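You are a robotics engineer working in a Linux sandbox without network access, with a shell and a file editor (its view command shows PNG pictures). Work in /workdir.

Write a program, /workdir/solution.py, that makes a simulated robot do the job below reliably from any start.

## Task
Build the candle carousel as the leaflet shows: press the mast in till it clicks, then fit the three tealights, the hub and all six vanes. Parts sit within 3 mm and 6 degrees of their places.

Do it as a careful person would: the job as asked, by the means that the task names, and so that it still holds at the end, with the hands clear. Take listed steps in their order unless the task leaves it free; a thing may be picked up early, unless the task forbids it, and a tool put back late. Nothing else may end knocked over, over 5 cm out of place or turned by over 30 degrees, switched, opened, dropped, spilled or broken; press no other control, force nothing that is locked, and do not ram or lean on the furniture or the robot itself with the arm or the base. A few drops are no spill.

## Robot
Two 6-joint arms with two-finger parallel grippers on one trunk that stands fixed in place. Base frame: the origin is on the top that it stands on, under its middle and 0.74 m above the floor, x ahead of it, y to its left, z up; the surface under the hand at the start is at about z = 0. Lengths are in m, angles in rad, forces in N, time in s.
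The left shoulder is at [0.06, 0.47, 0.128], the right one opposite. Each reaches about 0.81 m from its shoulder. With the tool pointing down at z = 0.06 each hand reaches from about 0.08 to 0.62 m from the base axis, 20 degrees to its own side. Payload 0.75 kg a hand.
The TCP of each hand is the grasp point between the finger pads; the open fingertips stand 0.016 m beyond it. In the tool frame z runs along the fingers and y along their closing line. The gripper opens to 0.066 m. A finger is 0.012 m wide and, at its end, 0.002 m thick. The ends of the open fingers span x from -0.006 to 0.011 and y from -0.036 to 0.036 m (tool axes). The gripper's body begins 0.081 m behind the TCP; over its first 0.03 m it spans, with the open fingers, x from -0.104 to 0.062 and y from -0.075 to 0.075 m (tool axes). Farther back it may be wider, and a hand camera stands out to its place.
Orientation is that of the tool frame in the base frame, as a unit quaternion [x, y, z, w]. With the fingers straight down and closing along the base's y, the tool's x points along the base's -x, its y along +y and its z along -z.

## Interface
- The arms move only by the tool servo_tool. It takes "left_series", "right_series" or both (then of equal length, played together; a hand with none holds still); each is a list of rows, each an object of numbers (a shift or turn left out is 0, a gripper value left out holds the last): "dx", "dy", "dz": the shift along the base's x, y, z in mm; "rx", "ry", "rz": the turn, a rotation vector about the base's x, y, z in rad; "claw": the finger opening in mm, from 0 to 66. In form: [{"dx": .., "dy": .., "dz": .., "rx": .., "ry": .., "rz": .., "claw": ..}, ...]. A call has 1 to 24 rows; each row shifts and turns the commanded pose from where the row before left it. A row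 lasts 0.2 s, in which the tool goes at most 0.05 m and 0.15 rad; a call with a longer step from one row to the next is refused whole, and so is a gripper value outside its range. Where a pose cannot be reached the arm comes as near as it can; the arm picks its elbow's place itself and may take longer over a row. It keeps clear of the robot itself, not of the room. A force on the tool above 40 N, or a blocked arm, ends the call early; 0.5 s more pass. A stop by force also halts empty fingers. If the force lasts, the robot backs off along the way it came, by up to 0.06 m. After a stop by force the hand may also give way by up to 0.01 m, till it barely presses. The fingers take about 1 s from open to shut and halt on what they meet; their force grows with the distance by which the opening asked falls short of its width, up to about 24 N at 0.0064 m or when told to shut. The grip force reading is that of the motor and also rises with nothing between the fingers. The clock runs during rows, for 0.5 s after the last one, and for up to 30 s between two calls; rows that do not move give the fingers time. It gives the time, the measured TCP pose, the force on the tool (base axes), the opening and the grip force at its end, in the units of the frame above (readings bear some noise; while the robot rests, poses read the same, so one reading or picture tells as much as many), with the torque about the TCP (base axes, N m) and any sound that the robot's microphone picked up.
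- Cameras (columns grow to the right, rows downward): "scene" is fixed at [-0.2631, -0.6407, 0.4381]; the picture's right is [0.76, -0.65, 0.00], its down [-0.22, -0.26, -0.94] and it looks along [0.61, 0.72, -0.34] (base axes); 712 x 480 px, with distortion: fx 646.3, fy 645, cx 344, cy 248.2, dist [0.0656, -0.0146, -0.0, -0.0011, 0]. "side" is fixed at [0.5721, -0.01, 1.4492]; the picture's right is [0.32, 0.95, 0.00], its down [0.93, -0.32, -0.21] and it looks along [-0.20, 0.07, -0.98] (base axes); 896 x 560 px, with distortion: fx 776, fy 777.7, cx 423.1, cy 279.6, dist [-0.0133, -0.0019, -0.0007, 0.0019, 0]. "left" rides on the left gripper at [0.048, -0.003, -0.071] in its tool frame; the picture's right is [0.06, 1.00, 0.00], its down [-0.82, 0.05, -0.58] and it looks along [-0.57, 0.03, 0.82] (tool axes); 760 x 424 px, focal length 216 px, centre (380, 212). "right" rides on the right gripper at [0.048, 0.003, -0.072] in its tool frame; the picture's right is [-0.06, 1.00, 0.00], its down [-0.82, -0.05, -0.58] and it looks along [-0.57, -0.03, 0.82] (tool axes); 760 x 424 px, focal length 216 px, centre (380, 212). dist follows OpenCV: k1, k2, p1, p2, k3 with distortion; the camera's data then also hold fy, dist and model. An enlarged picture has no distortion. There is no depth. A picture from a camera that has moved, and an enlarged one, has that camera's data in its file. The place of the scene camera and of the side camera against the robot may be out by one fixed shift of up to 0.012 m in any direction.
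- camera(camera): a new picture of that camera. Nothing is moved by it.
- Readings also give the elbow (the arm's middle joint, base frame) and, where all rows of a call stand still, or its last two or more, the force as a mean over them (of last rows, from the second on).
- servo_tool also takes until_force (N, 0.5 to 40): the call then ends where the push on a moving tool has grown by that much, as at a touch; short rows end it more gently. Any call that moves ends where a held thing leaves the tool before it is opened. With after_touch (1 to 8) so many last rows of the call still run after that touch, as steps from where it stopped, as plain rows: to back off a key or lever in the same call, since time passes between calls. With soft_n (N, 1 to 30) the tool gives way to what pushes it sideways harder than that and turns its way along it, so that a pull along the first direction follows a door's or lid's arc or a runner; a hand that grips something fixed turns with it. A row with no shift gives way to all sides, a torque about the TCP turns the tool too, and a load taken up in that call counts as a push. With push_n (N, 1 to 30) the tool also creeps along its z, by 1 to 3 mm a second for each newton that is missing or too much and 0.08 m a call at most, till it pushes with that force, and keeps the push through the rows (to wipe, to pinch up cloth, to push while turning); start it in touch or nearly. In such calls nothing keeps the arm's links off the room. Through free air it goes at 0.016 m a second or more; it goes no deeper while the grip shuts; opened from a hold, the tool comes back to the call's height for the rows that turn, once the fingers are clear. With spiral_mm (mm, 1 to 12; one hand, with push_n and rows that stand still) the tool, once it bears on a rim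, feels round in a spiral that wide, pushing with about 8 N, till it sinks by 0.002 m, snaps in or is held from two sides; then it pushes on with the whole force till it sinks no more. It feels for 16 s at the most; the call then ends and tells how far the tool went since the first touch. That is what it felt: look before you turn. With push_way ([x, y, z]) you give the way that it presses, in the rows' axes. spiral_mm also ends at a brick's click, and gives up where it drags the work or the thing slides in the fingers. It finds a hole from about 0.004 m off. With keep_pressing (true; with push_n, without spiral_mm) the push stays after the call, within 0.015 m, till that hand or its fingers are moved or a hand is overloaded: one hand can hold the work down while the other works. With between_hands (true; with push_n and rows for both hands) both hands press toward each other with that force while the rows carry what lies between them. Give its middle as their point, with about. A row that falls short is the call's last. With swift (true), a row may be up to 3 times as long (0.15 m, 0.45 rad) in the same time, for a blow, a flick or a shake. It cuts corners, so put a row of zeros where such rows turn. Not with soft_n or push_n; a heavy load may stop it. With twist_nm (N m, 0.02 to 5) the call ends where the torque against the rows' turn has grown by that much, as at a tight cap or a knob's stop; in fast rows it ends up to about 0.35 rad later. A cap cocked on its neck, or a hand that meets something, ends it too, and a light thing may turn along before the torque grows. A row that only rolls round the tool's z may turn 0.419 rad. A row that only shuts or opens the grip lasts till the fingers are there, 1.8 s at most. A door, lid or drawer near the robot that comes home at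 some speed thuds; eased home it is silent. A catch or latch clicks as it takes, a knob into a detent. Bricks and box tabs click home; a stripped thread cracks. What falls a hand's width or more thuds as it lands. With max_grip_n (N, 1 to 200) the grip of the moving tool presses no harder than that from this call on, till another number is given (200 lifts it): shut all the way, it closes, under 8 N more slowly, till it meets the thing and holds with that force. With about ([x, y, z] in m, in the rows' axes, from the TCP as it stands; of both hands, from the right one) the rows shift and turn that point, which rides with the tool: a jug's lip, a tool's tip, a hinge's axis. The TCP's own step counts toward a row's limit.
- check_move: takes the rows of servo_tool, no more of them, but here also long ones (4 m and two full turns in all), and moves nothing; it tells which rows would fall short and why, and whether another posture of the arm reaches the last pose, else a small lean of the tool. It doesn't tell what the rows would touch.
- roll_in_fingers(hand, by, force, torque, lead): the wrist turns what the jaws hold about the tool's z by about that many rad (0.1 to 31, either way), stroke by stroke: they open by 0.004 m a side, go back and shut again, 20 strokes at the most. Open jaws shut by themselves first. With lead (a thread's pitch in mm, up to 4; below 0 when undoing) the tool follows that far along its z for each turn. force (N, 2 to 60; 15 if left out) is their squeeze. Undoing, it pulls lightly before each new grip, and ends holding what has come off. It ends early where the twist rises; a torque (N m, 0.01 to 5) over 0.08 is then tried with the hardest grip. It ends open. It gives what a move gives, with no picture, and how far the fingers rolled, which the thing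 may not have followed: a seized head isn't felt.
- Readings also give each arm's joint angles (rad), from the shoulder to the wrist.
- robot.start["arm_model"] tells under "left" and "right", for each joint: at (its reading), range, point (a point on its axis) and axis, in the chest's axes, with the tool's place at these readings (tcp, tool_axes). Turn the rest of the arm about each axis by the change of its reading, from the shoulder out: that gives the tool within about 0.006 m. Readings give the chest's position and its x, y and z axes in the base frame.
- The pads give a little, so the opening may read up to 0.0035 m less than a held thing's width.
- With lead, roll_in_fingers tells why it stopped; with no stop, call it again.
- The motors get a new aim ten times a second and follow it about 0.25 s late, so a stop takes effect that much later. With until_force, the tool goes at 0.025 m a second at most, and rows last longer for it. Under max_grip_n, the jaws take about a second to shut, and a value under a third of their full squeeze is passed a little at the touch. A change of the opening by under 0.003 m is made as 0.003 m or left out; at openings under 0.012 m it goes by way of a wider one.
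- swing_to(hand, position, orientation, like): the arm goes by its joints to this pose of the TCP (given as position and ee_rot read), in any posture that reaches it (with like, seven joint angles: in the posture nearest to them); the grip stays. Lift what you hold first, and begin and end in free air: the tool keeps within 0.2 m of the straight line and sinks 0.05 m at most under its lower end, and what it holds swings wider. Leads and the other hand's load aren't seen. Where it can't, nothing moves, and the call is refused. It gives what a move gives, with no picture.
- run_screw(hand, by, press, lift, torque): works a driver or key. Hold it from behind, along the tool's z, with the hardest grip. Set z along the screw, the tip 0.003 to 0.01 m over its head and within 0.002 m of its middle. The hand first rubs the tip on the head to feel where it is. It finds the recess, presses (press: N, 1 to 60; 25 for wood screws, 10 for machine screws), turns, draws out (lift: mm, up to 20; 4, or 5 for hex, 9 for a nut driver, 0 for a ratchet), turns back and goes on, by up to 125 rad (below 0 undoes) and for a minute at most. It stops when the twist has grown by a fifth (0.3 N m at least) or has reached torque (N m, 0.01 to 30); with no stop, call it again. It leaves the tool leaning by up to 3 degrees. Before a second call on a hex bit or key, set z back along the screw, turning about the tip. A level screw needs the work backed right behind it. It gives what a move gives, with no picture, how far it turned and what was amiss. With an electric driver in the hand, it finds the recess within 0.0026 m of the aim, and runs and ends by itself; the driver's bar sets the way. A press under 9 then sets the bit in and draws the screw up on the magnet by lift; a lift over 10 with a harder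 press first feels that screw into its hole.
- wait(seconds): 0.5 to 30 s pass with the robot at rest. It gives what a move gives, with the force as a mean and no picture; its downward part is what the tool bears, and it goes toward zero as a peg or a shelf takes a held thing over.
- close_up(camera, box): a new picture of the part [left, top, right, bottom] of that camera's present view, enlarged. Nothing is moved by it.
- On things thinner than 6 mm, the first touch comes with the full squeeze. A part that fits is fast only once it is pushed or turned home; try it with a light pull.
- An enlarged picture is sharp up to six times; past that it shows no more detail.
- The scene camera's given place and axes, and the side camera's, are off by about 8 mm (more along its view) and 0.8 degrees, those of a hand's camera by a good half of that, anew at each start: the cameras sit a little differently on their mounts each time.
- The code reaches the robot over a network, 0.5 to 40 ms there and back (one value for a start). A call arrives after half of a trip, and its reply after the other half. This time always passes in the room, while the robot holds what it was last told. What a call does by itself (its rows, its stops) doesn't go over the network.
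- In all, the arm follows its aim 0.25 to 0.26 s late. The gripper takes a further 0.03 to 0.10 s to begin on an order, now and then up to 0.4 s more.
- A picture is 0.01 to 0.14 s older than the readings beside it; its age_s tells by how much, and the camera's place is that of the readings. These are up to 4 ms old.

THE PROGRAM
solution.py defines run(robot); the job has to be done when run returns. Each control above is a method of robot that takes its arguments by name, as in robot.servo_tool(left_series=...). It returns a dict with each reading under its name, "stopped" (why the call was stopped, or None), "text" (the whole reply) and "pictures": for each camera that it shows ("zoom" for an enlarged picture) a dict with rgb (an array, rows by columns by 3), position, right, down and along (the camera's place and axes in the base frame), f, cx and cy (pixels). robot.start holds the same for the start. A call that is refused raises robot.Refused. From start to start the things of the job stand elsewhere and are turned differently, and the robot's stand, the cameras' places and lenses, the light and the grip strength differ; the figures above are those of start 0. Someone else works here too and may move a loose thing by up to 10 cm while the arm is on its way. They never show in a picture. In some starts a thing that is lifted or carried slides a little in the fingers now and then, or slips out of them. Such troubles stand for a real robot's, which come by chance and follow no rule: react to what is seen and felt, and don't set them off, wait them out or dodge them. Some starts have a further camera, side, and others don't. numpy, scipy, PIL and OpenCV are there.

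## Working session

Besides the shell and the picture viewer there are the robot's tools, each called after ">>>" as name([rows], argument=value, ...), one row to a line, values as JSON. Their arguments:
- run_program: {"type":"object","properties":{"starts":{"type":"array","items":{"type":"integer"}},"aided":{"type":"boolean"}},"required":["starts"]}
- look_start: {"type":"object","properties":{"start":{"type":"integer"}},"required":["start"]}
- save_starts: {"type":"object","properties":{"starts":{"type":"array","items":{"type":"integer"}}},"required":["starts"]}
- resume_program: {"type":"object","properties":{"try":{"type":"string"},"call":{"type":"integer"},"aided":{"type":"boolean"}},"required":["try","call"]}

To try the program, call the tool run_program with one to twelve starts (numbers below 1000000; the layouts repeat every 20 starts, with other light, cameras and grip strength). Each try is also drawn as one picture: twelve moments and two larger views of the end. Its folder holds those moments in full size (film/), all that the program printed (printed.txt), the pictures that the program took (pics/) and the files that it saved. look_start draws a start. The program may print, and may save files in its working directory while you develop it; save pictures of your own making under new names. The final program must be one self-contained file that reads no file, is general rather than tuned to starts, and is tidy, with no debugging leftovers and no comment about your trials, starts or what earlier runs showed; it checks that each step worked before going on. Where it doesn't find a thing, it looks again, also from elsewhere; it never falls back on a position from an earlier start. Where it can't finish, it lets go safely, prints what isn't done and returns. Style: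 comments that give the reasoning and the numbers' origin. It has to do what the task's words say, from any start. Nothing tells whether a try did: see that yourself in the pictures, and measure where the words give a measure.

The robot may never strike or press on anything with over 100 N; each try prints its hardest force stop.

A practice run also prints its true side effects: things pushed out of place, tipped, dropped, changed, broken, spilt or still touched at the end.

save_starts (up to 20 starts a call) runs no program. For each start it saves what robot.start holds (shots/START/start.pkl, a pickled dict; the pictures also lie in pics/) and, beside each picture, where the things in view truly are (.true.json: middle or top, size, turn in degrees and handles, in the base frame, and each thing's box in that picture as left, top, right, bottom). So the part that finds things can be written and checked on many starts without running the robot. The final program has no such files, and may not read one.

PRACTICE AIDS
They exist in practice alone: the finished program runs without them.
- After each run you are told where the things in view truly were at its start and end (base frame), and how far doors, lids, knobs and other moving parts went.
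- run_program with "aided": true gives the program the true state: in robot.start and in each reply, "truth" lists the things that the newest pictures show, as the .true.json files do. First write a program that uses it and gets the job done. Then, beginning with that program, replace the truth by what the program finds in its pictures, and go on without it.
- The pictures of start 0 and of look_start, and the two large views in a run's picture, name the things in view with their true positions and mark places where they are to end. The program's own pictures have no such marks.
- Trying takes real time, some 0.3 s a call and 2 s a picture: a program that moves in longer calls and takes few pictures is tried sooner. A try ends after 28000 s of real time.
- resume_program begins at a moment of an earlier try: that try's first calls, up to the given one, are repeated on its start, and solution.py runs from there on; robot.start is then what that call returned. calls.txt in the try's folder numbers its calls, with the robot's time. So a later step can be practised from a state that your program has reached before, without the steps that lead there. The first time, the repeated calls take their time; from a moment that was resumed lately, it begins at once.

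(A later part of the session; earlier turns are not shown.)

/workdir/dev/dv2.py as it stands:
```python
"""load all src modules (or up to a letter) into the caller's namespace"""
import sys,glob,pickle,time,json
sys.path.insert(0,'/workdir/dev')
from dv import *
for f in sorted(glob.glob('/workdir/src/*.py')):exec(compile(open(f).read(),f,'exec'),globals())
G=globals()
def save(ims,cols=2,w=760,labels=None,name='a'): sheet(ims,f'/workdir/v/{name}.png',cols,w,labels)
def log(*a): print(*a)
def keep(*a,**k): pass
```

```bash
cd /workdir; for s in 126 131 132 134 135; do echo == $s; grep -aE "FAULT|STOCK|(Trouble|Lost|Error|Timeout): |absent|cut short" runs/034_start$s/log.txt | cut -c1-170 | head -40; done
```

```text
== 126
  46    80 FAULT drop mast [ 25.17  53.21 142.5 ]
    arm.anchor();raise Trouble('a move was cut short: forced drop')
<run_path>.Trouble: a move was cut short: forced drop
  55    92 STOCK 2 mast ERR [-0.4 -0.1  0.4] yaw -0.0 tilt 102.5/102 true [77. 83. 26.] -110
 120   182 FAULT drop tealight [  6.53 261.39  87.02]
    arm.anchor();raise Trouble('a move was cut short: forced drop')
<run_path>.Trouble: a move was cut short: forced drop
 251   426 FAULT drop hub [ -1.53  26.31 205.81]
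    arm.anchor();raise Trouble('a move was cut short: forced drop')
<run_path>.Trouble: a move was cut short: forced drop
 260   437 STOCK 18 hub ERR [-0.1  0.2 -1. ] yaw -0.7 tilt 89.8/90 true [-23.  30.  57.] 7
<run_path>.Trouble: the hub has shifted
 275   465 FAULT drop hub [-23.27  63.48  99.93]
    arm.anchor();raise Trouble('a move was cut short: forced drop')
<run_path>.Trouble: a move was cut short: forced drop
== 131
  44    74 FAULT drop mast [ 55.96 113.54 122.8 ]
    arm.anchor();raise Trouble('a move was cut short: forced drop')
<run_path>.Trouble: a move was cut short: forced drop
  53    85 STOCK 2 mast ERR [0.2 0.2 0.5] yaw 0.0 tilt 92.3/92 true [90. 33. 18.] -163
  65   104 cut short [] stopped in row 4 (right hand): the held thing left the tool; the commanded pose is now the measured one right [ 0.66  1.02  0.57  0.5   1.48 -1.36
<run_path>.Trouble: the mast slipped
<run_path>.Trouble: the mast has shifted
 105   160 FAULT drop tealight [ 32.43 -29.69 150.83]
    arm.anchor();raise Trouble('a move was cut short: forced drop')
<run_path>.Trouble: a move was cut short: forced drop
 114   171 STOCK 3 tealight ERR [-1.2 -0.6 -4. ] yaw -4.9 tilt 161.8/14 true [ 20. -40.  40.] 55
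<run_path>.Trouble: the fingers missed the tealight
<run_path>.Trouble: the tealight has shifted
 142   220 cut short [] stopped in row 4 (right hand): the force on the tool passed its limit at 40 N (the readings are from after the stop); the commanded pose is now th
    raise Trouble("a move was cut short: %s" % (reply["stopped"] or "out of reach"))
<run_path>.Trouble: a move was cut short: stopped in row 4 (right hand): the force on the tool passed its limit at 40 N (the readings are from after the stop); the comman
 158   239 STOCK 4 tealight ERR [ 0.   0.2 -0. ] yaw 0.4 tilt 0.2/0 true [-122. -107.   21.] 51
<run_path>.Lost: the tealight is not where it was
 291   489 STOCK 15 tealight ERR [ 1.1  0.3 -0.7] yaw 4.0 tilt 4.9/0 true [ 14. -44.  35.] 30
 331   554 FAULT drop hub [ 56.11 135.43 254.46]
    arm.anchor();raise Trouble('a move was cut short: forced drop')
<run_path>.Trouble: a move was cut short: forced drop
 340   566 STOCK 16 hub ERR [11.   4.3 15.3] yaw 2.9 tilt 41.0/140 true [46. 85. 25.] 31
<run_path>.Trouble: the fingers missed the hub
<run_path>.Trouble: the fingers missed the hub
<run_path>.Trouble: the fingers missed the hub
<run_path>.Trouble: the fingers missed the hub
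<run_path>.Trouble: the fingers missed the hub
<run_path>.Trouble: the fingers missed the hub
<run_path>.Trouble: the fingers missed the hub
<run_path>.Trouble: the fingers missed the hub
<run_path>.Trouble: the fingers missed the hub
<run_path>.Trouble: the fingers missed the hub
<run_path>.Trouble: the fingers missed the hub
<run_path>.Trouble: the fingers missed the hub
== 132
  48    79 FAULT drop mast [ 11.9   29.4  126.49]
    arm.anchor();raise Trouble('a move was cut short: forced drop')
<run_path>.Trouble: a move was cut short: forced drop
  64   100 STOCK 2 mast ERR [-0.2 -0.3 -0.8] yaw -0.0 tilt 92.5/92 true [-73. 118.  18.] 79
  96   145 FAULT drop tealight [-60.    47.23  80.34]
    arm.anchor();raise Trouble('a move was cut short: forced drop')
<run_path>.Trouble: a move was cut short: forced drop
 105   157 STOCK 3 tealight ERR [  0.3   0.1 -20. ] yaw -0.3 tilt 0.1/0 true [-60.  43.  41.] 117
<run_path>.Lost: the tealight is not where it was
 147   231 STOCK 4 tealight ERR [ 0.3  0.4 -0.1] yaw -1.8 tilt 0.5/0 true [-37. 271.  21.] -76
<run_path>.Lost: the tealight is not where it was
 171   270 STOCK 5 tealight ERR [  0.1  -0.5 -20. ] yaw -0.4 tilt 0.1/0 true [-60.  43.  41.] 117
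<run_path>.Lost: the tealight is not where it was
 199   332 STOCK 9 tealight ERR [-5.5 -0.3  0.3] yaw 99.3 tilt 138.2/0 true [-60.  43.  41.] 117
<run_path>.Lost: the tealight is not where it was
 205   344 STOCK 10 tealight ERR [ -1.   -2.9 -20. ] yaw -0.5 tilt 0.1/0 true [-60.  43.  41.] 117
<run_path>.Lost: the tealight is not where it was
 238   425 STOCK 15 tealight ERR [  0.9   6.  -20.1] yaw 6.3 tilt 0.1/0 true [-60.  43.  41.] 117
<run_path>.Lost: the tealight is not where it was
 242   431 STOCK 16 tealight ERR [  1.1   4.6 -19.9] yaw 0.9 tilt 0.0/0 true [-60.  43.  41.] 117
<run_path>.Lost: the tealight is not where it was
 246   438 STOCK 17 tealight ERR [  0.8   4.6 -19.9] yaw 1.2 tilt 0.0/0 true [-60.  43.  41.] 117
<run_path>.Lost: the tealight is not where it was
 250   444 STOCK 18 tealight ERR [  1.3   4.8 -20. ] yaw 0.6 tilt 0.0/0 true [-60.  43.  41.] 117
<run_path>.Lost: the tealight is not where it was
 254   451 STOCK 19 tealight ERR [  0.7   4.6 -20. ] yaw 1.2 tilt 0.0/0 true [-60.  43.  41.] 117
 263   467 FAULT drop hub [-113.45   80.72   66.97]
    arm.anchor();raise Trouble('a move was cut short: forced drop')
<run_path>.Trouble: a move was cut short: forced drop
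 272   479 STOCK 20 hub ERR [ 0.2  0.3 -1. ] yaw 0.2 tilt 0.1/0 true [-114.   81.   26.] 123
 282   501 FAULT drop hub [-28.34  13.36 205.7 ]
    arm.anchor();raise Trouble('a move was cut short: forced drop')
<run_path>.Trouble: a move was cut short: forced drop
 291   512 absent tealight [-59.05  47.79  21.04] 0.22429906542056074 321
 291   512 STOCK 21 hub ERR [  4.5   6.  -26. ] yaw -19.7 tilt 0.0/120 true [-50.  16.  52.] 117
<run_path>.Lost: the hub is not where it was
 307   549 STOCK 27 hub ERR [  9.    7.8 -26. ] yaw -23.8 tilt 0.0/120 true [-50.  16.  52.] 117
<run_path>.Lost: the hub is not where it was
 323   583 STOCK 33 hub ERR [ 0.2 -0.3  0.3] yaw -21.5 tilt 118.7/120 true [-50.  16.  52.] 117
 419   776 FAULT drop vane [-34.98 202.9   96.58]
== 134
  44    75 FAULT drop mast [ 56.49 110.33 126.2 ]
    arm.anchor();raise Trouble('a move was cut short: forced drop')
<run_path>.Trouble: a move was cut short: forced drop
  53    86 STOCK 2 mast ERR [0.3 0.8 0.1] yaw -0.0 tilt 0.5/0 true [ 55. 108.  84.] -85
  87   134 FAULT drop tealight [-91.55  -2.13  61.56]
    arm.anchor();raise Trouble('a move was cut short: forced drop')
<run_path>.Trouble: a move was cut short: forced drop
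  96   147 STOCK 3 tealight ERR [-1.7  1.  -1.9] yaw 5.1 tilt 135.6/0 true [-91.  -2.  41.] -109
<run_path>.Lost: the tealight is not where it was
<run_path>.Lost: the tealight is not where it was
<run_path>.Lost: the tealight is not where it was
 137   221 STOCK 4 tealight ERR [ 0.7  0.1 -0.1] yaw 0.8 tilt 0.3/0 true [-54. 167.  21.] 3
 233   357 FAULT drop hub [ 80.91 163.47 101.44]
    arm.anchor();raise Trouble('a move was cut short: forced drop')
<run_path>.Trouble: a move was cut short: forced drop
 242   368 STOCK 5 hub ERR [0.5 1.  2.7] yaw -28.3 tilt 124.6/140 true [136. 126.  25.] -144
<run_path>.Trouble: the hub has shifted
 259   420 FAULT drop hub [ 73.09 220.94  47.54]
    arm.anchor();raise Trouble('a move was cut short: forced drop')
<run_path>.Trouble: a move was cut short: forced drop
 268   432 STOCK 6 hub ERR [0.6 0.4 0.8] yaw -16.8 tilt 140.6/140 true [ 73. 211.  25.] 156
<run_path>.Trouble: the hub has shifted
 307   513 STOCK 7 hub ERR [6.9 0.6 2.1] yaw 29.8 tilt 137.5/180 true [-63. 159.  26.] -88
<run_path>.Lost: the hub is not where it was
 315   545 STOCK 8 hub ERR [-7.9  0.7 12.9] yaw -17.0 tilt 68.7/180 true [-63. 159.  26.] -88
<run_path>.Lost: the hub is not where it was
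 321   558 STOCK 9 hub ERR [ 3.5 -5.3 -0.4] yaw 23.0 tilt 144.7/180 true [-63. 159.  26.] -88
<run_path>.Lost: the hub is not where it was
<run_path>.Trouble: the hub has shifted
== 135
  47    77 FAULT drop mast [ 15.05  33.45 127.52]
    arm.anchor();raise Trouble('a move was cut short: forced drop')
<run_path>.Trouble: a move was cut short: forced drop
  62    96 STOCK 2 mast ERR [-0.1  0.4  2.5] yaw 0.0 tilt 89.1/92 true [-49. 208.  18.] -53
  97   150 FAULT drop tealight [-76.93   5.09  59.11]
    arm.anchor();raise Trouble('a move was cut short: forced drop')
<run_path>.Trouble: a move was cut short: forced drop
 106   161 STOCK 3 tealight ERR [  0.4   0.4 -20.1] yaw 1.8 tilt 0.1/0 true [-77.   4.  41.] -104
 151   236 cut short [] stopped in row 3 (left hand): the force on the tool passed its limit at 40 N (the readings are from after the stop); the commanded pose is now the
    raise Trouble("a move was cut short: %s" % (reply["stopped"] or "out of reach"))
<run_path>.Trouble: a move was cut short: stopped in row 3 (left hand): the force on the tool passed its limit at 40 N (the readings are from after the stop); the command
<run_path>.Trouble: the tealight has shifted
<run_path>.Lost: the tealight is not where it was
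 194   308 STOCK 4 tealight ERR [-0.3  0.5  0.1] yaw 0.3 tilt 0.5/0 true [-107.   24.   21.] -101
 251   413 FAULT drop hub [ -5.11   9.95 199.88]
    arm.anchor();raise Trouble('a move was cut short: forced drop')
<run_path>.Trouble: a move was cut short: forced drop
 261   428 STOCK 5 hub ERR [0.1 0.2 0.1] yaw -0.1 tilt 31.7/31 true [ 73. 118.  38.] -69
 277   454 FAULT drop hub [122.05   2.8  262.57]
    arm.anchor();raise Trouble('a move was cut short: forced drop')
<run_path>.Trouble: a move was cut short: forced drop
 286   465 STOCK 6 hub ERR [-2.7  0.2 -0.7] yaw -23.8 tilt 142.5/140 true [141.  57.  25.] -4
<run_path>.Trouble: the hub has shifted
 465   800 FAULT drop vane [-20.27  61.59 194.43]
    arm.anchor();raise Trouble('a move was cut short: forced drop')
<run_path>.Trouble: a move was cut short: forced drop
<run_path>.Lost: the vane is not where it was
<run_path>.Lost: the vane is not where it was
 480   818 STOCK 7 vane ERR [-0.5 -0.8 -4.8] yaw -5.4 tilt 10.7/33 true [-62.  71.  24.] -105
```

```bash
cd /workdir; cat src/i_grasps.py
```

```text
# --------------------------------------------------------------------------
# Ways to hold each part, and which of them an arm can use where
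# --------------------------------------------------------------------------

HOVER = 0.045           # how far back from a grasp the hand stops to look
LIFT = 0.035            # takes a peg out of its hole and over the blocks beside it
OVER = 0.016            # how far over a seat's mouth a part is held for a look
SPARE_OPENINGS = (0.016, 0.011, 0.007, 0.005)       # beyond a part's width: ample, and for tight places
LEAST_GAP = 1.5 * MM    # about twice the error of a corrected move
MEETING_TURNS = Rotation.from_euler("ZXY", list(itertools.product((-40, -20, 0, 20, 40), (-25, 0, 25), range(0, 360, 30))),
                                    degrees=True).as_matrix()


class Grasp:
    """`hold` is the tool's pose in the part's frame; `seats` tells if the part may be put in its place so."""

    def __init__(self, hold, width, cost=0.0, seats=True):
        self.hold, self.width, self.cost, self.seats = hold, width, cost, seats


def pinches(centre, closing, approach, width, depth, leans, cost=0.0, seats=True):
    """Grasps on one pair of faces (mm), leaning about the closing line, with the camera on either side.

    The fingertips go `depth` beyond the centre.
    """
    for lean in leans:
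        z = rot(closing * lean * DEG) @ approach
        for y in (closing, -closing):
            R = np.c_[np.cross(y, z), y, z]
            hold = frame(R, (np.array(centre) + depth * z) * MM - R @ TIP)
            yield Grasp(hold, width * MM, cost + 0.5 * (lean / 45) ** 2, seats)


def mast_grasps():
    for azimuth in range(0, 180, 20):
        for grasp in pinches((0, 0, 112), heading(azimuth), -Z, 12.5, 3, range(-90, 91, 15)):
            # The camera can't see the foot from straight above it.
            grasp.cost += 3 * (np.linalg.norm(apply(grasp.hold, [0.048, 0, -0.072])[:2]) < 0.035)
            yield grasp
        yield from pinches((0, 0, 60), heading(azimuth), -Z, 12.5, 3, (-120, -90, -60, 60, 90, 120), 1, False)


def hub_grasps():
    for azimuth in range(0, 180, 20):
        yield from pinches((0, 0, 24), heading(azimuth), -Z, 15, 3, range(-45, 46, 15))
        yield from pinches((0, 0, 5), heading(azimuth), Z, 56.2, 3, range(-60, 61, 30), 1, False)


def tealight_grasps():
    """Across the lobes, or from a straight flank to the lobe opposite."""
    for azimuth in (90, 135, 225):
        closing = heading(azimuth)
        extent = CUP @ closing[:2]
        lobe = CUP[np.argmax(extent)]
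        along = lobe - closing[:2] * (lobe @ closing[:2] - (extent.max() + extent.min()) / 2)
        yield from pinches((*along, CUP_HEIGHT - 4), closing, -Z, np.ptp(extent), 3, range(-50, 51, 10))
        # For one that has fallen over.
        yield from pinches((*along, 6), closing, Z, np.ptp(extent), 3, range(-100, 101, 25), 1, False)


def vane_grasps():
    for x in (2, 7, 12):
        yield from pinches((x, 0, 8), Y, -Z, SHANK_WIDTH, 3, range(-60, 61, 15), 0.02 * x)
    for x in (13, 27):
        yield from pinches((x, 0, 3), Y, Z, SHANK_WIDTH, 2, range(-45, 46, 15), 0.5, False)
    for side in (1, -1):
        for x, z, width, cost in ((14, 0, SHANK_HEIGHT, 0.5), (10, 0, SHANK_HEIGHT, 0.7),
                                  (0, -PEG_LENGTH, SHANK_HEIGHT + PEG_LENGTH, 1)):
            yield from pinches((x, side, z + width / 2), Z, -side * Y, width, 2, range(-45, 46, 15), cost, False)
        yield from pinches((0, side, -8), X, -side * Y, 7, 2, range(-30, 31, 15), 1, False)
    # Across the shank's edges, for one that lies aslant.
    for roll in (-60, -35, -17, 17, 35, 60):
        closing = rot(roll * DEG * X) @ Z
        width = np.abs(closing) @ [0, SHANK_WIDTH, SHANK_HEIGHT]
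        for side in (1, -1):
            yield from pinches((14, 0, SHANK_HEIGHT / 2), closing, side * np.cross(X, closing), width, 2.5,
                               range(-40, 41, 20), 1.2, False)
    for closing, width in ((X, 7), (Y, 5)):
        yield from pinches((0, 0, -9), closing, Z, width, 3, range(-60, 61, 20), 0.6, False)
    # On the petal, 9 mm in from its edge, which leaves all of the shank free for the other hand.
    R = PETAL[:3, :3]
    for x, y, inward in ((40, 8, -90), (40, -8, 90), (54, 5, -130), (54, -5, 130), (57, 0, 180)):
        centre = apply(PETAL, np.array([x, y, 0]) * MM) / MM
        yield from pinches(centre, R @ Z, R @ heading(inward), 1.7, 1, range(-30, 31, 15), 0.2, False)


@functools.cache
def grasps_of(name):
    """Those of a part's grasps in which the closing fingers meet nothing but the two faces."""
    grasps = {"mast": mast_grasps, "hub": hub_grasps, "tealight": tealight_grasps, "vane": vane_grasps}[name]()
    return [g for g in grasps
            if gap_to_hand(inverse(g.hold), SHAPES[name], fingers_shape(round(g.width / MM + 3)), 0.01) > 0.5 * MM]


class Reach:
    """An arm at a part with a grasp: the tool's pose, the angles at the hover before it, and how far to open."""

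    def __init__(self, arm, grasp, tool, hover, cost, seat=None):
        self.arm, self.grasp, self.tool, self.hover, self.cost, self.seat = arm, grasp, tool, hover, cost, seat
        self.opening = None


def awkwardness(q):
    """Grows toward a straight elbow or wrist, where the calibration and the control are at their worst."""
    return 0.08 / (q[..., 2] - 0.4) + 0.08 / (np.abs(q[..., 4]) - 0.15) + 0.04 * q[..., 3] ** 2


def reaches(arm, grasps, pose, up, seat=None):
    """The grasps of a part at a pose that are in an arm's reach, also `up` higher and drawn back."""
    if not grasps:
        return []
    tools = pose @ np.array([g.hold for g in grasps])
    q = arm.angles(np.array([tools, tools @ shift(z=-HOVER), shift(z=up) @ tools]), 1)
    cost = awkwardness(q[0]) + np.where(np.abs(q - q[0]).max((0, 2)) < 0.8, 0, np.nan)
    cost += seat.cost if seat else 0
    return [Reach(arm, g, tools[k], q[1 if seat is None else 2, k], cost[k] + g.cost / 2, seat)
            for k, g in enumerate(grasps) if np.isfinite(cost[k])]


def cheapest(options, check, count, tries=150):
    """Check options from the cheapest on, till `count` have passed; the check may add to their cost."""
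    passed = []
    for option in sorted(options, key=lambda o: o.cost)[:tries]:
        if len(passed) >= count and option.cost > passed[count - 1].cost:
            break
        if check(option):
            passed = sorted(passed + [option], key=lambda o: o.cost)
    return passed[:count]


class Seat:
    """Where a part is to go: a pose on a support, entered from `depth` above; the hub may first have to `spin`."""

    def __init__(self, support, local, depth, cost=0.0, spin=0.0):
        self.support, self.local, self.depth, self.cost, self.spin = support, local, depth, cost, spin

    @property
    def pose(self):
        return self.support.pose @ turn(Z, self.spin) @ self.local


class Pair:
    """A pick and a placing; with a `meeting`, they are for different hands."""

    def __init__(self, pick, placing):
        self.pick, self.placing, self.meeting = pick, placing, None

    @property
    def cost(self):
        return self.pick.cost + self.placing.cost + (self.meeting[0].cost if self.meeting else 0)


def beside(grasp):
    """How far to open a hand that is close beside the other."""
    return min(max(grasp.width + 0.013, 0.016), WIDE_OPEN)


@functools.cache
def hands_apart(first, second):
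    """Whether either of two hands can come and go while the other holds the same part."""
    for mine, theirs in ((first, second), (second, first)):
        fingers = fingers_shape(round(beside(mine) / MM))
        for back, shape in itertools.product((0, 0.012, 0.028), (fingers_shape(round(theirs.width / MM)), GRIPPER)):
            if gap_to_hand(inverse(mine.hold @ shift(z=-back)) @ theirs.hold, shape, fingers, 0.005) < 2.5 * LEAST_GAP:
                return False
    return True


def about_mast(angle):
    return BASE_POSE @ turn(Z, angle) @ inverse(BASE_POSE)


class Planner:
    def __init__(self, scene):
        self.scene, self.arms = scene, scene.arms
        self.setbacks = 0       # since the last part was fitted

    def whim(self, count=None):
        """Random costs that grow with repeated setbacks, so that a plan that fails isn't tried for ever."""
        return 0.5 * np.clip(self.setbacks - 1, 0, 4) * self.scene.rng.random(count)

    def has_room(self, reach, thing):
        """Whether the hand fits round the part and can come and go; chooses the opening."""
        arm, scene = reach.arm, self.scene
        # A part that is already held a little deeper than planned may drop the last bit into its seat.
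        tool = shift(z=0.004 * (arm.held is thing)) @ reach.tool
        pose = tool @ inverse(reach.grasp.hold)
        others = [t for t in scene.standing() if t is not thing]
        if reach.seat and reach.seat.spin:
            others = [Thing(t.name, t.shape, about_mast(reach.seat.spin) @ t.pose) if t in scene.rotor() else t for t in others]
        best = -1
        for spare in SPARE_OPENINGS:
            opening = min(max(reach.grasp.width + spare, 0.014), WIDE_OPEN)
            gap = 1
            for back in (0, 0.012, 0.028):
                if gap > 0:
                    gap = min(gap, scene.hand_gap(tool @ shift(z=-back), opening,
                                                  others + [Thing(thing.name, thing.shape, pose)]))
            if gap > best + 1 * MM:
                best, reach.opening = gap, opening
            if gap > 2 * LEAST_GAP:
                break
        # If there is no other way to get at a part, the tapered fingers may brush what is beside it.
        least = 0.1 * MM if thing.hemmed_in and not reach.seat else LEAST_GAP
        if best < least or scene.hand_gap(shift(z=0.02) @ reach.tool, reach.grasp.width, others) < least:
            return False
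        link_gap = scene.link_gap(arm, np.array([arm.angles(reach.tool, 1), reach.hover])).min()
        reach.cost += LEAST_GAP / best + max(0.05 - link_gap, 0) / 0.05 + self.whim()
        return link_gap > 0.012

    def picks(self, arm, thing, grasps, count):
        return cheapest(self.ways_to_take(arm, thing, grasps), lambda reach: self.has_room(reach, thing), count)

    def ways_to_take(self, arm, thing, grasps):
        options = reaches(arm, grasps, thing.pose, LIFT)
        for reach in options:
            reach.cost += 2 * ((arm, reach.grasp) in thing.shunned)
        return options

    def placings(self, arm, thing, grasps, seats):
        """For each grasp that can, its best way to a seat."""
        options = [reach for seat in seats for reach in reaches(arm, grasps, seat.pose, seat.depth + OVER, seat)]
        for reach in options:
            reach.cost += 2 * ((arm, reach.grasp) in thing.shunned)
        return [best for grasp in grasps for best in
                cheapest([o for o in options if o.grasp is grasp], lambda reach: self.has_room(reach, thing), 1, 3)]

    def direct(self, thing, seats, holding=None, check=lambda pair: True):
        """The best pick (or the grasp that a hand is `holding`) and placing in one grasp; None if there is none."""
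        grasps, pairs = [g for g in grasps_of(thing.name) if g.seats], []
        for arm in [holding.arm] if holding else self.arms:
            picks = {reach.grasp: reach for reach in ([holding] if holding else self.ways_to_take(arm, thing, grasps))}
            pairs += [Pair(picks[placing.grasp], placing) for seat in seats
                      for placing in reaches(arm, list(picks), seat.pose, seat.depth + OVER, seat)]
        room, best, checks = {holding: True}, None, 0
        for pair in sorted(pairs, key=lambda p: p.cost):
            if best and pair.cost >= best.cost or checks > 150:
                break
            for reach in (pair.pick, pair.placing):
                if reach not in room:
                    room[reach], checks = self.has_room(reach, thing), checks + 0.25
                if not room[reach]:
                    break
            else:
                if not best or pair.cost < best.cost:
                    checks += 1
                    if check(pair) and (not best or pair.cost < best.cost):
                        best = pair
        return best

    def spots(self, thing):
        """Free places on the board, in reach of both arms, to stand a part on."""
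        others = cKDTree(np.vstack([apply(t.pose, t.shape.corners)[:, :2] for t in self.scene.standing() if t is not thing]))
        spots = []
        for x, y in itertools.product((-0.13, -0.1, -0.06), np.arange(-0.2, 0.21, 0.04)):
            free = min(others.query([x, y])[0], math.hypot(x - self.scene.base.pose[0, 3], y) - BASE_RADIUS * MM)
            if free > thing.shape.radius + 0.008:
                spots.append((abs(y) + 0.2 * max(0.05 - free, 0) / 0.05, x, y))
        return [Seat(self.scene.board, shift(x, y, BOARD_TOP) @ turn(Z, spin * DEG), 0.0, cost)
                for cost, x, y in sorted(spots)[:4] for spin in range(0, 360, 30)]

    def by_way_of_board(self, thing, seats, holding=None):
        """A pick, and a place to stand the part on from which another grasp can seat it."""
        onward = {}

        def leads_on(pair):
            spot = pair.placing.seat
            if spot not in onward and len(onward) < 16:
                pose, thing.pose = thing.pose, spot.pose
                onward[spot] = self.direct(thing, seats)
                thing.pose = pose
            return onward.get(spot) is not None

        return self.direct(thing, self.spots(thing), holding, leads_on)

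    def meeting(self, giver, given, taker, taken, thing):
        """Where two hands can hold a part at once, with these grasps: (giver's reach, taker's reach), or None."""
        scene = self.scene
        # The hands face each other across the robot, and neither points upward.
        z1, z2 = given.hold[:3, 2], taken.hold[:3, 2]
        across = unit(z1 - z2)
        down = unit(np.cross(across, np.cross(z1 + z2 + 0.01 * given.hold[:3, 0], across)))
        toward = SIDE[giver.side] * Y
        R = (MEETING_TURNS @ np.c_[toward, -Z, np.cross(toward, -Z)] @ np.c_[across, down, np.cross(across, down)].T)
        R = R[((R @ z1)[:, 2] < 0.2) & ((R @ z2)[:, 2] < 0.2)]
        middle = (giver.calibration.base[1, 3] + taker.calibration.base[1, 3]) / 2
        places = np.array(list(itertools.product((-0.17, -0.11, -0.03), middle + np.arange(-2, 3) * 0.11, (0.08, 0.13, 0.2, 0.27))))
        places = places[np.minimum(scene.cloud().query(places)[0], scene.room_gap(places)) > 0.05]
        poses = np.tile(np.eye(4), (len(places), len(R), 1, 1))
        poses[..., :3, :3], poses[..., :3, 3] = R, places[:, None] - R @ thing.shape.centre
        poses = poses.reshape(-1, 4, 4)
        hands = (giver, given), (taker, taken)
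        # Low is better: what slips from there stays near.
        cost = 4 * poses[:, 2, 3] + self.whim(len(poses))
        cost += sum(awkwardness(arm.angles(poses @ grasp.hold, 1)) for arm, grasp in hands)
        order = np.argsort(cost)[:min(600, np.isfinite(cost).sum())]
        for batch in np.split(order, range(40, len(order), 40)):
            q = np.array([arm.angles(np.array([poses[batch] @ g.hold, poses[batch] @ g.hold @ shift(z=-HOVER)]), 1)
                          for arm, g in hands])
            free = np.abs(q[:, 0] - q[:, 1]).max((0, 2)) < 0.8
            for (arm, grasp), angles in zip(hands, q):
                if free.any():
                    free[free] = scene.arm_gap(arm, angles[:, free], beside(grasp), False, False).min(0) > ROUTE_MARGIN
            for k in np.flatnonzero(free):
                pose, points = poses[batch[k]], apply(poses[batch[k]], thing.shape.outposts())
                balls = [arm_balls(arm, q[i, 0, k], beside(grasp), False) for i, (arm, grasp) in enumerate(hands)]
                if (min(scene.room_gap(points).min(), scene.cloud().query(points)[0].min()) > ROUTE_MARGIN + 4 * MM
                        and min(ball_gap(*(b[:LINK_BALLS] for b in balls[i]), *balls[1 - i]) for i in (0, 1)) > 0.01):
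                    both = (Reach(giver, given, pose @ given.hold, q[0, 0, k], cost[batch[k]]),
                            Reach(taker, taken, pose @ taken.hold, q[1, 1, k], 0))
                    both[0].opening, both[1].opening = beside(given), beside(taken)
                    return both
        return None

    def from_hand_to_hand(self, thing, seats, holding=None, twice=False):
        """A pick for one hand (or the grasp it is `holding`), and a placing for the other, that can meet.

        A vane whose shank the first grasp blocks is passed `twice`: first to a pinch on its petal.
        """
        grasps, pairs = grasps_of(thing.name), []
        for giver in [holding.arm] if holding else self.arms:
            picks = [holding] if holding else self.picks(giver, thing, grasps, 14)
            placings = picks and self.placings(giver if twice else giver.other, thing, [g for g in grasps if g.seats], seats)
            if twice and placings:
                last = min(placings, key=lambda reach: reach.cost)
                placings = [Reach(giver.other, g, None, None, last.cost + g.cost + 2 * ((giver.other, g) in thing.shunned), last.seat)
                            for g in grasps if g.width < 3 * MM and hands_apart(g, last.grasp)]
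            pairs += [Pair(pick, placing) for pick in picks for placing in placings]
        pairs = (p for p in sorted(pairs, key=lambda p: p.cost) if hands_apart(p.pick.grasp, p.placing.grasp))
        best = None
        for count, pair in enumerate(itertools.islice(pairs, 25)):
            if best and (count > 5 or pair.cost + 0.8 > best.cost):
                break
            pair.meeting = self.meeting(pair.pick.arm, pair.pick.grasp, pair.placing.arm, pair.placing.grasp, thing)
            if pair.meeting and (not best or pair.cost < best.cost):
                best = pair
        return best

    def plan(self, thing, seats, holding=None):
        """How to get a part nearer to its seat: in one grasp if possible, else in two."""
        pair = self.direct(thing, seats, holding) if not holding or holding.grasp.seats else None
        if not pair and thing.shape in (TEALIGHT, HUB) and (not holding or holding.grasp.seats):
            pair = self.by_way_of_board(thing, seats, holding)
        return (pair or self.from_hand_to_hand(thing, seats, holding)
                or (self.from_hand_to_hand(thing, seats, holding, True) if thing.shape is VANE else None))

    def drag(self, arm, tool, angle):
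        """Angles that carry a tool round the mast, as far toward `angle` as the arm can go and draw back from.

        Also gives how far the hub then turns: the open fingers travel about 12 degrees before they meet the shank.
        """
        play = math.copysign(12 * DEG, angle)
        spins = np.linspace(0, angle + play, 2 + int(abs(angle + play) / 0.1))
        tools = np.array([about_mast(spin) @ tool for spin in spins])
        q = arm.angles(np.array([tools, tools @ shift(z=-HOVER)]), 1)
        steady = np.abs(np.diff(q, axis=1, prepend=q[:, :1])).max((0, 2)) < 0.3
        count = np.cumprod(steady).sum()
        if count:
            centres, radii = arm_balls(arm, q[:, :count])
            count = np.cumprod((self.scene.room_gap(centres) - radii).min((0, 2)) > 0.01).sum()
        spin = spins[max(count - 1, 0)]
        return q[0, 1:count], spin - play if abs(spin) > abs(play) else 0.0

    def crank(self, arms, angle):
        """The best reach round a seated vane's shank for turning the hub by about `angle`: (reach, vane), or None."""
        options = []
        for arm, vane in itertools.product(arms, self.scene.seated("vane")):
            for reach in reaches(arm, [g for g in grasps_of("vane") if g.seats], vane.pose, 0):
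                done = abs(self.drag(arm, reach.tool, angle)[1])
                reach.cost, reach.vane = reach.cost + 3 * (abs(angle) - done), vane
                if done > min(abs(angle) / 2, 0.3):
                    options.append(reach)
        best = cheapest(options, lambda reach: self.has_room(reach, reach.vane), 1)
        return best[0] if best else None
```

```bash
cd /workdir; grep -al "left the tool" runs/0[2-3]*/log.txt | while read f; do echo $f; grep -a -B2 -m3 "cut short.*left the tool" $f | cut -c1-200; done 2>/dev/null | head -70; cat dev/t78.py dev/st.py; cat src/b_models.py
```

```text
runs/032_start107/log.txt
 150   284 DELIVER mast r w12 lean-1 c0.00 -> MEET(r w12 lean21 c0.59) l w12 lean15 c0.46 on base yaw -90 spin 0
 151   290 TEXT stopped in row 12 (right hand): the held thing left the tool; the commanded pose is now the measured one
 151   290 cut short [] stopped in row 12 (right hand): the held thing left the tool; the commanded pose is now the measured one right [ 1.29  0.69  1.04 -0.12  1.08 -2.36]
--
  File "solution.py", line 995, in send
    raise Trouble("a move was cut short: %s" % (reply["stopped"] or "out of reach"))
<run_path>.Trouble: a move was cut short: stopped in row 12 (right hand): the held thing left the tool; the commanded pose is now the measured one
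runs/034_start131/log.txt
  63   101 shut on 11.6 of 12.5 32.0
  65   104 TEXT stopped in row 4 (right hand): the held thing left the tool; the commanded pose is now the measured one
  65   104 cut short [] stopped in row 4 (right hand): the held thing left the tool; the commanded pose is now the measured one right [ 0.66  1.02  0.57  0.5   1.48 -1.36]
"""replay find_parts on stock pickles: python3 dev/t78.py kind [run:n ...]"""
__name__='x';exec(open('/workdir/dev/st.py').read())
BB={'vane':np.array([.0411,0,.003]),'hub':np.array([0,0,.017]),'tealight':np.array([0,0,.012]),'mast':np.array([0,0,.075])}
np.set_printoptions(precision=2,suppress=True,linewidth=200)
kind=sys.argv[1];verbose='-v' in sys.argv
def log(*a):
    if verbose:print('    ',*a)
sel=[a for a in sys.argv[2:] if a[0]!='-']
files=sorted(glob.glob('/workdir/runs/03[2-9]_*/stock/*.pkl'))
def key(p):return p.split('_start')[1].split('/')[0]+':'+str(int(p[-6:-4]))
def things_of(T):return T['things'] if isinstance(T,dict) else T
for p in files:
    if sel and key(p) not in sel and key(p).split(':')[0] not in sel:continue
    D=pickle.load(open(p,'rb'))
    if not D['missing'][kind]:continue
    if not sel and (not D["region"] or D["region"]["low"][0]<-0.5):continue
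    D=loads(p);sc=Scene([]);sc.arms=[];sc.parts=D['T'];t0=time.time()
    found,hints=find_parts(D['V'],sc,{kind:D['missing'][kind]},list(sc.parts),**D['region'])
    T=[t for t in things_of(D['truth']) if kind in t['name']]
    out=[]
    for f in found:
        at=apply(f.pose,BB[kind])+D['origin']
        t=min(T,key=lambda t:np.linalg.norm(at-t['centre'])) if T else None
        out.append('at %s tilt %.0f'%(np.round((at-D['origin'])/MM),tilt(f.pose)/DEG)+(' ERR %.1f true tilt %d'%(np.linalg.norm(at-t['centre'])/MM,t['tilt']) if t else ' no truth'))
    print(key(p),len(D['V']),'views','%.0fs'%(time.time()-t0),out or ['-- true',[(np.round((t['centre']-D['origin'])/MM),t['tilt']) for t in T][:1],'hints',np.round(np.array(hints)/MM).tolist()],flush=True)
"""load a stock pickle"""
exec(open('/workdir/dev/sv.py').read())
ALL=dict(SHAPES,board=BOARD,blocks=BLOCKS,base=BASE)
def loads(p):
    D=pickle.load(open(p,'rb'));T=[]
    for t in D['parts']:
        x=Thing(t['name'],ALL[t['name']],t['pose']);x.__dict__.update(t);T.append(x)
    D['V']=[undump(v) for v in D['views']];D['T']=T
    return D
if __name__=='__main__':
    ims=[];L=[]
    for a in sys.argv[1:]:
        s,n,*i=a.split(':');D=loads(glob.glob(f'/workdir/runs/03[2-9]_start{s}/stock/{int(n):02d}.pkl')[-1])
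        for k in ([int(x) for x in i] or range(len(D['V']))):ims.append(D['V'][k].rgb);L.append(f'{s}:{n}:{k}')
    save(ims,2,760,L)
# --------------------------------------------------------------------------
# The kit and the gripper. Sizes are in mm and were measured in close-ups.
# The world frame lies on the table under the middle of the work board.
# --------------------------------------------------------------------------

TEAL, PINK, WOOD, BRASS, RED, CLEAR, WICK, WHITE, BLACK, GREY = range(1, 11)
BOARD_HALF, BOARD_TOP = np.array([0.16, 0.4]), 0.009
TABLE_HALF = np.array([0.375, 0.65])    # walls stand right behind its far edge and its left end
HOLDERS = [(x, y) for x in (-90, -15, 60) for y in (-135, -260)]
HOLDER_TOP = 26
STAND = (70, 150)
BASE_RADIUS, BASE_HEIGHT = 82.1, 20
BASE_POSE = shift(-0.01, 0, BOARD_TOP)
POCKET_DEPTH, SOCKET_DEPTH = 6, 14
MAST_LENGTH, NEEDLE_LENGTH = 150, 21     # the needle's length within the hub
HUB_TOP, SLOT_RADIUS = 15.6, 20.55
PEG_LENGTH, SHANK_HEIGHT, SHANK_WIDTH = 14, 13.4, 8.9
HALF_POCKET = np.array([(20.3, 0), (17.5, 4), (13.1, 9.1), (8.7, 13.9), (3.7, 18.5), (-1.5, 21.6), (-7, 23.1),
                        (-12.7, 22.4), (-17.4, 19.1), (-19.6, 14), (-18.9, 9.1), (-15.8, 5), (-13.5, 0)])
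HALF_CUP = np.array([(18.6, 0), (15.9, 3.5), (11.5, 8.6), (7.2, 13.4), (2.2, 17.8), (-2.9, 20.6), (-8.1, 21.5),
                     (-12.9, 20.3), (-16.5, 17.5), (-18, 13.7), (-17.7, 10), (-15.4, 5.4), (-11.2, 0)])
POCKET, CUP = (np.vstack([half, half[-2:0:-1] * [1, -1]]) for half in (HALF_POCKET, HALF_CUP))
WAX_HEIGHT, CUP_HEIGHT = 14.5, 18.4
# In the base's frame; the hearts point outward.
POCKETS = [turn(Z, k * 120 * DEG + math.pi) @ shift(0.05, 0, (BASE_HEIGHT - POCKET_DEPTH) * MM) for k in range(3)]
# In the hub's frame; a vane's frame has its origin where the peg meets the shank, x toward the petal.
# The peg's 0.4 mm of play lets the petal droop. Put in so, a vane also doesn't jam as the hub tips under it.
SLOTS = [turn(Z, k * 60 * DEG) @ shift(SLOT_RADIUS * MM, 0, HUB_TOP * MM) @ turn(Y, 1.5 * DEG) for k in range(6)]
# The petal's frame in the vane's: x along its midrib, z normal to it.
PETAL = shift(0.0207, 0, 0.011) @ turn(X, 31.5 * DEG)


def board_shape():
    outline = rectangle(-160, 160, -400, 400)
    return Shape([Solid(prism(outline, 0, 9), TEAL, False)], 5, rim_edges(outline, 9, TEAL))


def blocks_shape():
    """The six vane holders and the mast's stand, which are glued to the board."""
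    solids = [Solid(chamfered(rounded(-7, 7, -37, 11, 3) + at, 9, HOLDER_TOP, 0.8), WOOD) for at in HOLDERS]
    solids.append(Solid(chamfered(rounded(-16, 16, -16, 16, 3) + STAND, 9, 27, 0.8), WOOD))
    holes = [e for at in HOLDERS for e in hole_edges(rectangle(-2.8, 2.8, -3.8, 3.8) + at, HOLDER_TOP, 1.2, WOOD)]
    return Shape(solids, 1.5, holes)


def base_shape():
    holes = hole_edges(ring(5.2, 20), BASE_HEIGHT, 1.2, WHITE)
    for pocket in POCKETS:
        holes += hole_edges(turned(POCKET + [50, 0], yaw(pocket)), BASE_HEIGHT, 1.15, WHITE)
    return Shape([Solid(prism(ring(BASE_RADIUS, 48), 0, BASE_HEIGHT), WHITE)], 2, holes)


def mast_shape():
    return Shape([Solid(lathe([(4, 0), (5, 1), (5, 14.5)], 24), BRASS),
                  Solid(lathe([(11, 14), (11, 16.8), (6.3, 21.6)], 24), BRASS),
                  Solid(lathe([(6.25, 15), (6.25, 127.5), (4.2, 129)], 24), BRASS),
                  Solid(lathe([(2, 128), (2, 147), (0.3, 150)], 12), GREY)], 1.5)


def hub_shape():
    slot = rectangle(SLOT_RADIUS - 3.7, SLOT_RADIUS + 3.7, -2.75, 2.75)
    holes = [e for k in range(6) for e in hole_edges(turned(slot, k * 60 * DEG), HUB_TOP, 1.25, WOOD)]
    return Shape([Solid(lathe([(27.1, 0), (28.1, 1), (28.1, HUB_TOP - 1), (27.1, HUB_TOP)], 48), WOOD),
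                  Solid(lathe([(7.5, 5), (7.5, 30.5), (4.9, 33.7), (3.7, 34)], 24), WOOD)], 1, holes)


def vane_shape():
    t = np.arange(28) * 2 * math.pi / 28
    petal = np.c_[33 * (1 - np.cos(t)), 16.43 * np.sin(t) * (1 - 0.3 * np.cos(t))]
    return Shape([Solid(box(-4.45, 35.5, -SHANK_WIDTH / 2, SHANK_WIDTH / 2, 0, SHANK_HEIGHT), WOOD),
                  Solid(chamfered(rectangle(-3.5, 3.5, -2.5, 2.5), 1, -PEG_LENGTH, 1), WOOD),
                  Solid(apply(PETAL, prism(petal, -0.85, 0.85) * MM) / MM, PINK)], 1)


def tealight_shape():
    """Red wax in a clear, tapering cup. The bright red ends at the wax's far edge, and at the cup's near rim."""
    halves = (slice(0, 13), list(range(12, 24)) + [0])
    wax = CUP * [1, 0.975] - np.minimum(CUP[:, :1], 0) * [0.025, 0]
    edges = (wall_edges(wax, WAX_HEIGHT, 1, RED) + wall_edges(CUP, CUP_HEIGHT, -1, RED)
             + wall_edges(grown(CUP, 1.05), CUP_HEIGHT, 1, CLEAR) + wall_edges(grown(CUP, -1), 0, -1, CLEAR))
    return Shape([Solid(prism(grown(CUP, 0.3)[half], 0, CUP_HEIGHT), None, False) for half in halves]
                 + [Solid(prism(grown(CUP, -1)[half], 1, WAX_HEIGHT), RED, False) for half in halves]
                 + [Solid(prism(ring(0.8, 20) - [0.7, 0], WAX_HEIGHT, 24), WICK)], 1, edges)


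TIP = np.array([0.00355, 0, 0.0157])    # between the ends of the fingers, in the tool frame
WIDE_OPEN = 0.066


def finger_section(z):
    """A finger tapers to 10 x 1.6 mm; its inner face leans by 6 degrees, so that the tips meet first."""
    back = TIP[2] / MM - z
    return at_height(rectangle(-1.4 - 0.377 * back, 8.5 + 0.199 * back, 0.108 * back, 1.6 + 0.448 * back), z)


@functools.cache
def fingers_shape(opening_mm):
    solids = []
    for side in (1, -1):
        def placed(points):
            return (points + [0, opening_mm / 2, 0]) * [1, side, 1]
        end = Solid(placed(np.vstack([finger_section(15.7), finger_section(-26)])), BLACK)
        end.edges = [e[:4] + (False,) + e[5:] for e in end.edges if max(e[0][2], e[1][2]) > 0]
        shoulder = np.vstack([finger_section(-26), at_height(rectangle(-24, 21.5, 6, 25.5), -42)])
        heel = np.vstack([shoulder[4:], box(-27.5, 30, 7.3, 29, -63, -51)])
        solids += [end] + [Solid(placed(p), BLACK, False) for p in (shoulder, heel, box(-20, 22, 8.4, 29, -82, -62))]
    return Shape(solids, 1.5)


def gripper_shape():
    """Rail, motor, wrist, hand camera with its stalk, and the housing opposite to it."""
    boxes = [(-40, 32, -75, 75, -108, -80), (-42, 34, -24, 24, -146, -108), (-40, 40, -40, 40, -230, -146),
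             (39, 63, -11, 11, -100, -73), (30, 42, -4, 4, -92, -82),
             (-105, -56, -24, 24, -138, -84), (-60, -38, -16, 16, -134, -106)]
    return Shape([Solid(box(*b), BLACK, False) for b in boxes], 1)


BOARD, BLOCKS, BASE, MAST, HUB, VANE, TEALIGHT, GRIPPER = (
    board_shape(), blocks_shape(), base_shape(), mast_shape(), hub_shape(), vane_shape(), tealight_shape(),
    gripper_shape())
SHAPES = {"mast": MAST, "tealight": TEALIGHT, "hub": HUB, "vane": VANE}
VANE.entry, VANE.datum, VANE.least_share = -PEG_LENGTH * MM * Z, np.zeros(3), 0.52
# Brass and glass show their outlines poorly. A mast shows over 75 % of its own; the wrong way round, about 55 %.
MAST.least_share, MAST.fuzz = 0.62, 0.3 * MM
TEALIGHT.least_share, TEALIGHT.fuzz = 0.45, 0.3 * MM
```

```bash
cd /workdir; python3 dev/t78.py hub -v 131:16 134:7 134:5 2>&1 | cut -c1-260; python3 dev/st.py 131:16 134:7; cat dev/sv.py; grep -a -A25 "STOCK 16" runs/034_start131/log.txt | cut -c1-220
```

```text
     hub [0.5  0.52 0.51 0.5 ] share 0.25 [52.72 86.26  8.99]
     hub [0.61 0.52 0.48 0.48] share 0.35 [51.01 85.71  9.22]
     hub [0.53 0.49 0.53 0.48] share 0.27 [51.63 85.91  9.09]
     hub [-0.27 -0.26 -0.17 -0.19] share 0.16 [34.53 80.47  9.05]
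     hub [1.   0.99 0.96 1.15 0.92 0.91] share 0.65 [46.12 84.15 26.3 ]
131:16 2 views 3s ['at [57. 89. 40.] tilt 41 ERR 19.3 true tilt 140']
     hub [0.62 0.69 0.67 0.64] share 0.36 [131.79 125.35   9.63]
     hub [0.67 0.66 0.65 0.72] share 0.35 [131.9  125.49   9.61]
     hub [0.72 0.67 0.64 0.67] share 0.35 [131.29 123.81   8.93]
     hub [0.34 0.33 0.28 0.25] share 0.16 [122.09 134.41   8.87]
     hub [1.07 1.08 1.09 0.96 0.9  0.92 1.11 1.11 1.18 1.   0.97 1.03] share 0.71 [135.16 127.33  28.9 ]
134:5 2 views 3s ['at [137. 127.  28.] tilt 125 ERR 2.9 true tilt 140']
     hub [0.7  0.75 0.72 0.68] share 0.27 [-60.66 158.03   8.92]
     hub [0.62 0.73 0.61 0.6 ] share 0.27 [-64.81 156.86   9.  ]
     hub [0.63 0.69 0.72 0.61] share 0.28 [-64.21 157.25   9.08]
     hub [0.67 0.63 0.62 0.73] share 0.24 [-60.86 158.45   9.03]
     hub [0.98 0.97 0.98 1.   0.98 0.97 0.99 1.01 0.97 1.27 1.05 1.04] share 0.63 [-67.89 158.52  40.5 ]
134:7 2 views 2s ['at [-56. 160.  28.] tilt 137 ERR 7.2 true tilt 180']
exec(open('/workdir/dev/dv2.py').read())
class Dummy: pass
def undump(d):
    v=View(dict(rgb=cv2.imdecode(d['rgb'],1),f=d['f'],cx=d['cx'],cy=d['cy']),d['pose'],d['cast'])
    v.blockers=[Thing(n,fingers_shape(o) if n=='fingers' else GRIPPER,p) for n,o,p in d['blockers']];v.side=d['side'];v.read_angles=d['read'];return v
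def load_survey(path):
    D=pickle.load(open(path,'rb'));return [undump(d) for d in D['views']],D
def truth(k):
    T={}
    for f in glob.glob(f'/workdir/shots/{k%20}/pics/*.true.json'):
        for t in json.load(open(f))['things']:T[(t['name'],tuple(t['centre']))]=t
    T=list(T.values());b=[t for t in T if 'board' in t['name']][0]['centre']
    for t in T:t['w']=np.array(t['centre'])-[b[0],b[1],0]
    return T
def relocalised(path):
    V,D=load_survey(path);cache=path+'.loc';sc=Scene([])
    import os
    if os.path.exists(cache):
        for v,(p,b) in zip(V,pickle.load(open(cache,'rb'))):v.pose=p;v.blockers[0 if v.side=='left' else 1].pose=b
        return V,D
    out=[]
    for v in V:
        tool=v.blockers[0 if v.side=='left' else 1]
        fit_edges([(v,t) for t in sc.fixed],[v,tool],sc.things,(5,3,2,1),prior(.0015,.005));out.append((v.pose,tool.pose))
    pickle.dump(out,open(cache,'wb'));return V,D
BBOX={'vane':np.array([.0405,0,.003]),'hub':np.array([0,0,.017]),'tealight':np.array([0,0,.012]),'mast':np.array([0,0,.075])}
def compare(found,k,verbose=True):
    T=truth(k);out=[]
    for t in T:
        n=[x for x in ('vane','hub','tealight') if x in t['name']]
        if not n:continue
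        F=[f for f in found if f.name==n[0]];d=[np.linalg.norm(apply(f.pose,BBOX[f.name])-t['w']) for f in F]
        if not F or min(d)>.02:out.append((n[0],t['w'],None));continue
        f=F[int(np.argmin(d))];dy=(yaw(f.pose)/DEG-t['yaw']+180)%360-180
        if n[0]=='tealight':dy=(dy+270)%360-180
        if n[0]=='hub':dy=(dy+30)%60-30
        out.append((n[0],t['w'],np.r_[(apply(f.pose,BBOX[f.name])-t['w'])/MM,dy,tilt(f.pose)/DEG-t['tilt']]))
    return out
def crops(V,at,things,n=4,half=.07,size=300,scene=None):
    t=Thing('x',VANE,shift(*at)@shift(-.04));out=[]
    for v in best_views(V,t,[],n):
        px,d=v.project(np.array(at));r=half*v.f/d;k=size/(2*r)
        w=View(dict(rgb=cv2.warpAffine(v.rgb,np.array([[k,0,size/2-k*px[0]],[0,k,size/2-k*px[1]]]),(size,size),flags=cv2.INTER_CUBIC),f=v.f*k,cx=size/2+k*(v.middle[0]-px[0])+.5,cy=size/2+k*(v.middle[1]-px[1])+.5),v.pose,v.cast);w.blockers=v.blockers
        out.append(overlay(G,w,things,scene))
    return out+[np.zeros((size,size,3),np.uint8)]*(n-len(out))
 340   566 STOCK 16 hub ERR [11.   4.3 15.3] yaw 2.9 tilt 41.0/140 true [46. 85. 25.] 31
 340   566 STATE tealight3 call 340
 341   566 refit tealight share 0.60 227 [-0.07 -0.94  0.2   0.38  0.12  0.32]
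 341   566    view 43 ERR [-1.  -0.7  0.2] yaw 0.3 tilt 0.4/0 true [16. 43. 35.] 150
 341   566 off seat tealight [1.04 0.51] [-0.07 -0.94  0.2   0.38  0.12  0.32]
 343   570 refit tealight share 0.74 225 [ 0.45  1.15 -0.11 -0.2  -0.29 -0.25]
 343   570    view 44 ERR [-0.6  0.2 -0.1] yaw 0.8 tilt 0.4/0 true [-59.   1.  35.] -91
 343   570 off seat tealight [1.26 0.43] [ 0.45  1.15 -0.11 -0.2  -0.29 -0.25]
 344   570 refit tealight share 0.73 233 [ 0.41  0.79 -0.14 -0.37 -0.27 -0.34]
 344   570    view 45 ERR [-0.7 -0.4 -0.1] yaw -0.3 tilt 0.5/0 true [ 16. -42.  35.] 30
 344   570 off seat tealight [0.94 0.57] [ 0.41  0.79 -0.14 -0.37 -0.27 -0.34]
 344   570 STATE tealight3 call 344
 344   570 PLAN hub [56.98 89.27 40.27] l w15 lean31 c0.63 -> l w15 lean15 c0.65 on mast yaw -149 spin 0
 347   578 refit hub share 0.97 263 [ 0.52 -0.85 -0.87 -0.   -0.51 -0.04]
 347   578    view 46 ERR [11.4  3.4 14.5] yaw 2.8 tilt 40.5/140 true [46. 85. 25.] 31
 350   581 at grasp [ 0.06  0.81 -0.11]
 351   583 shut on 0.0 of 15.0 24.6
 354   586 TROUBLE Traceback (most recent call last):
  File "solution.py", line 2760, in fetch
    self.pick(pair.pick, part)
    ~~~~~~~~~^^^^^^^^^^^^^^^^^
  File "solution.py", line 2417, in pick
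    self.take(reach, thing)
    ~~~~~~~~~^^^^^^^^^^^^^^
  File "solution.py", line 2402, in take
    raise Trouble("the fingers missed the " + thing.name)
```

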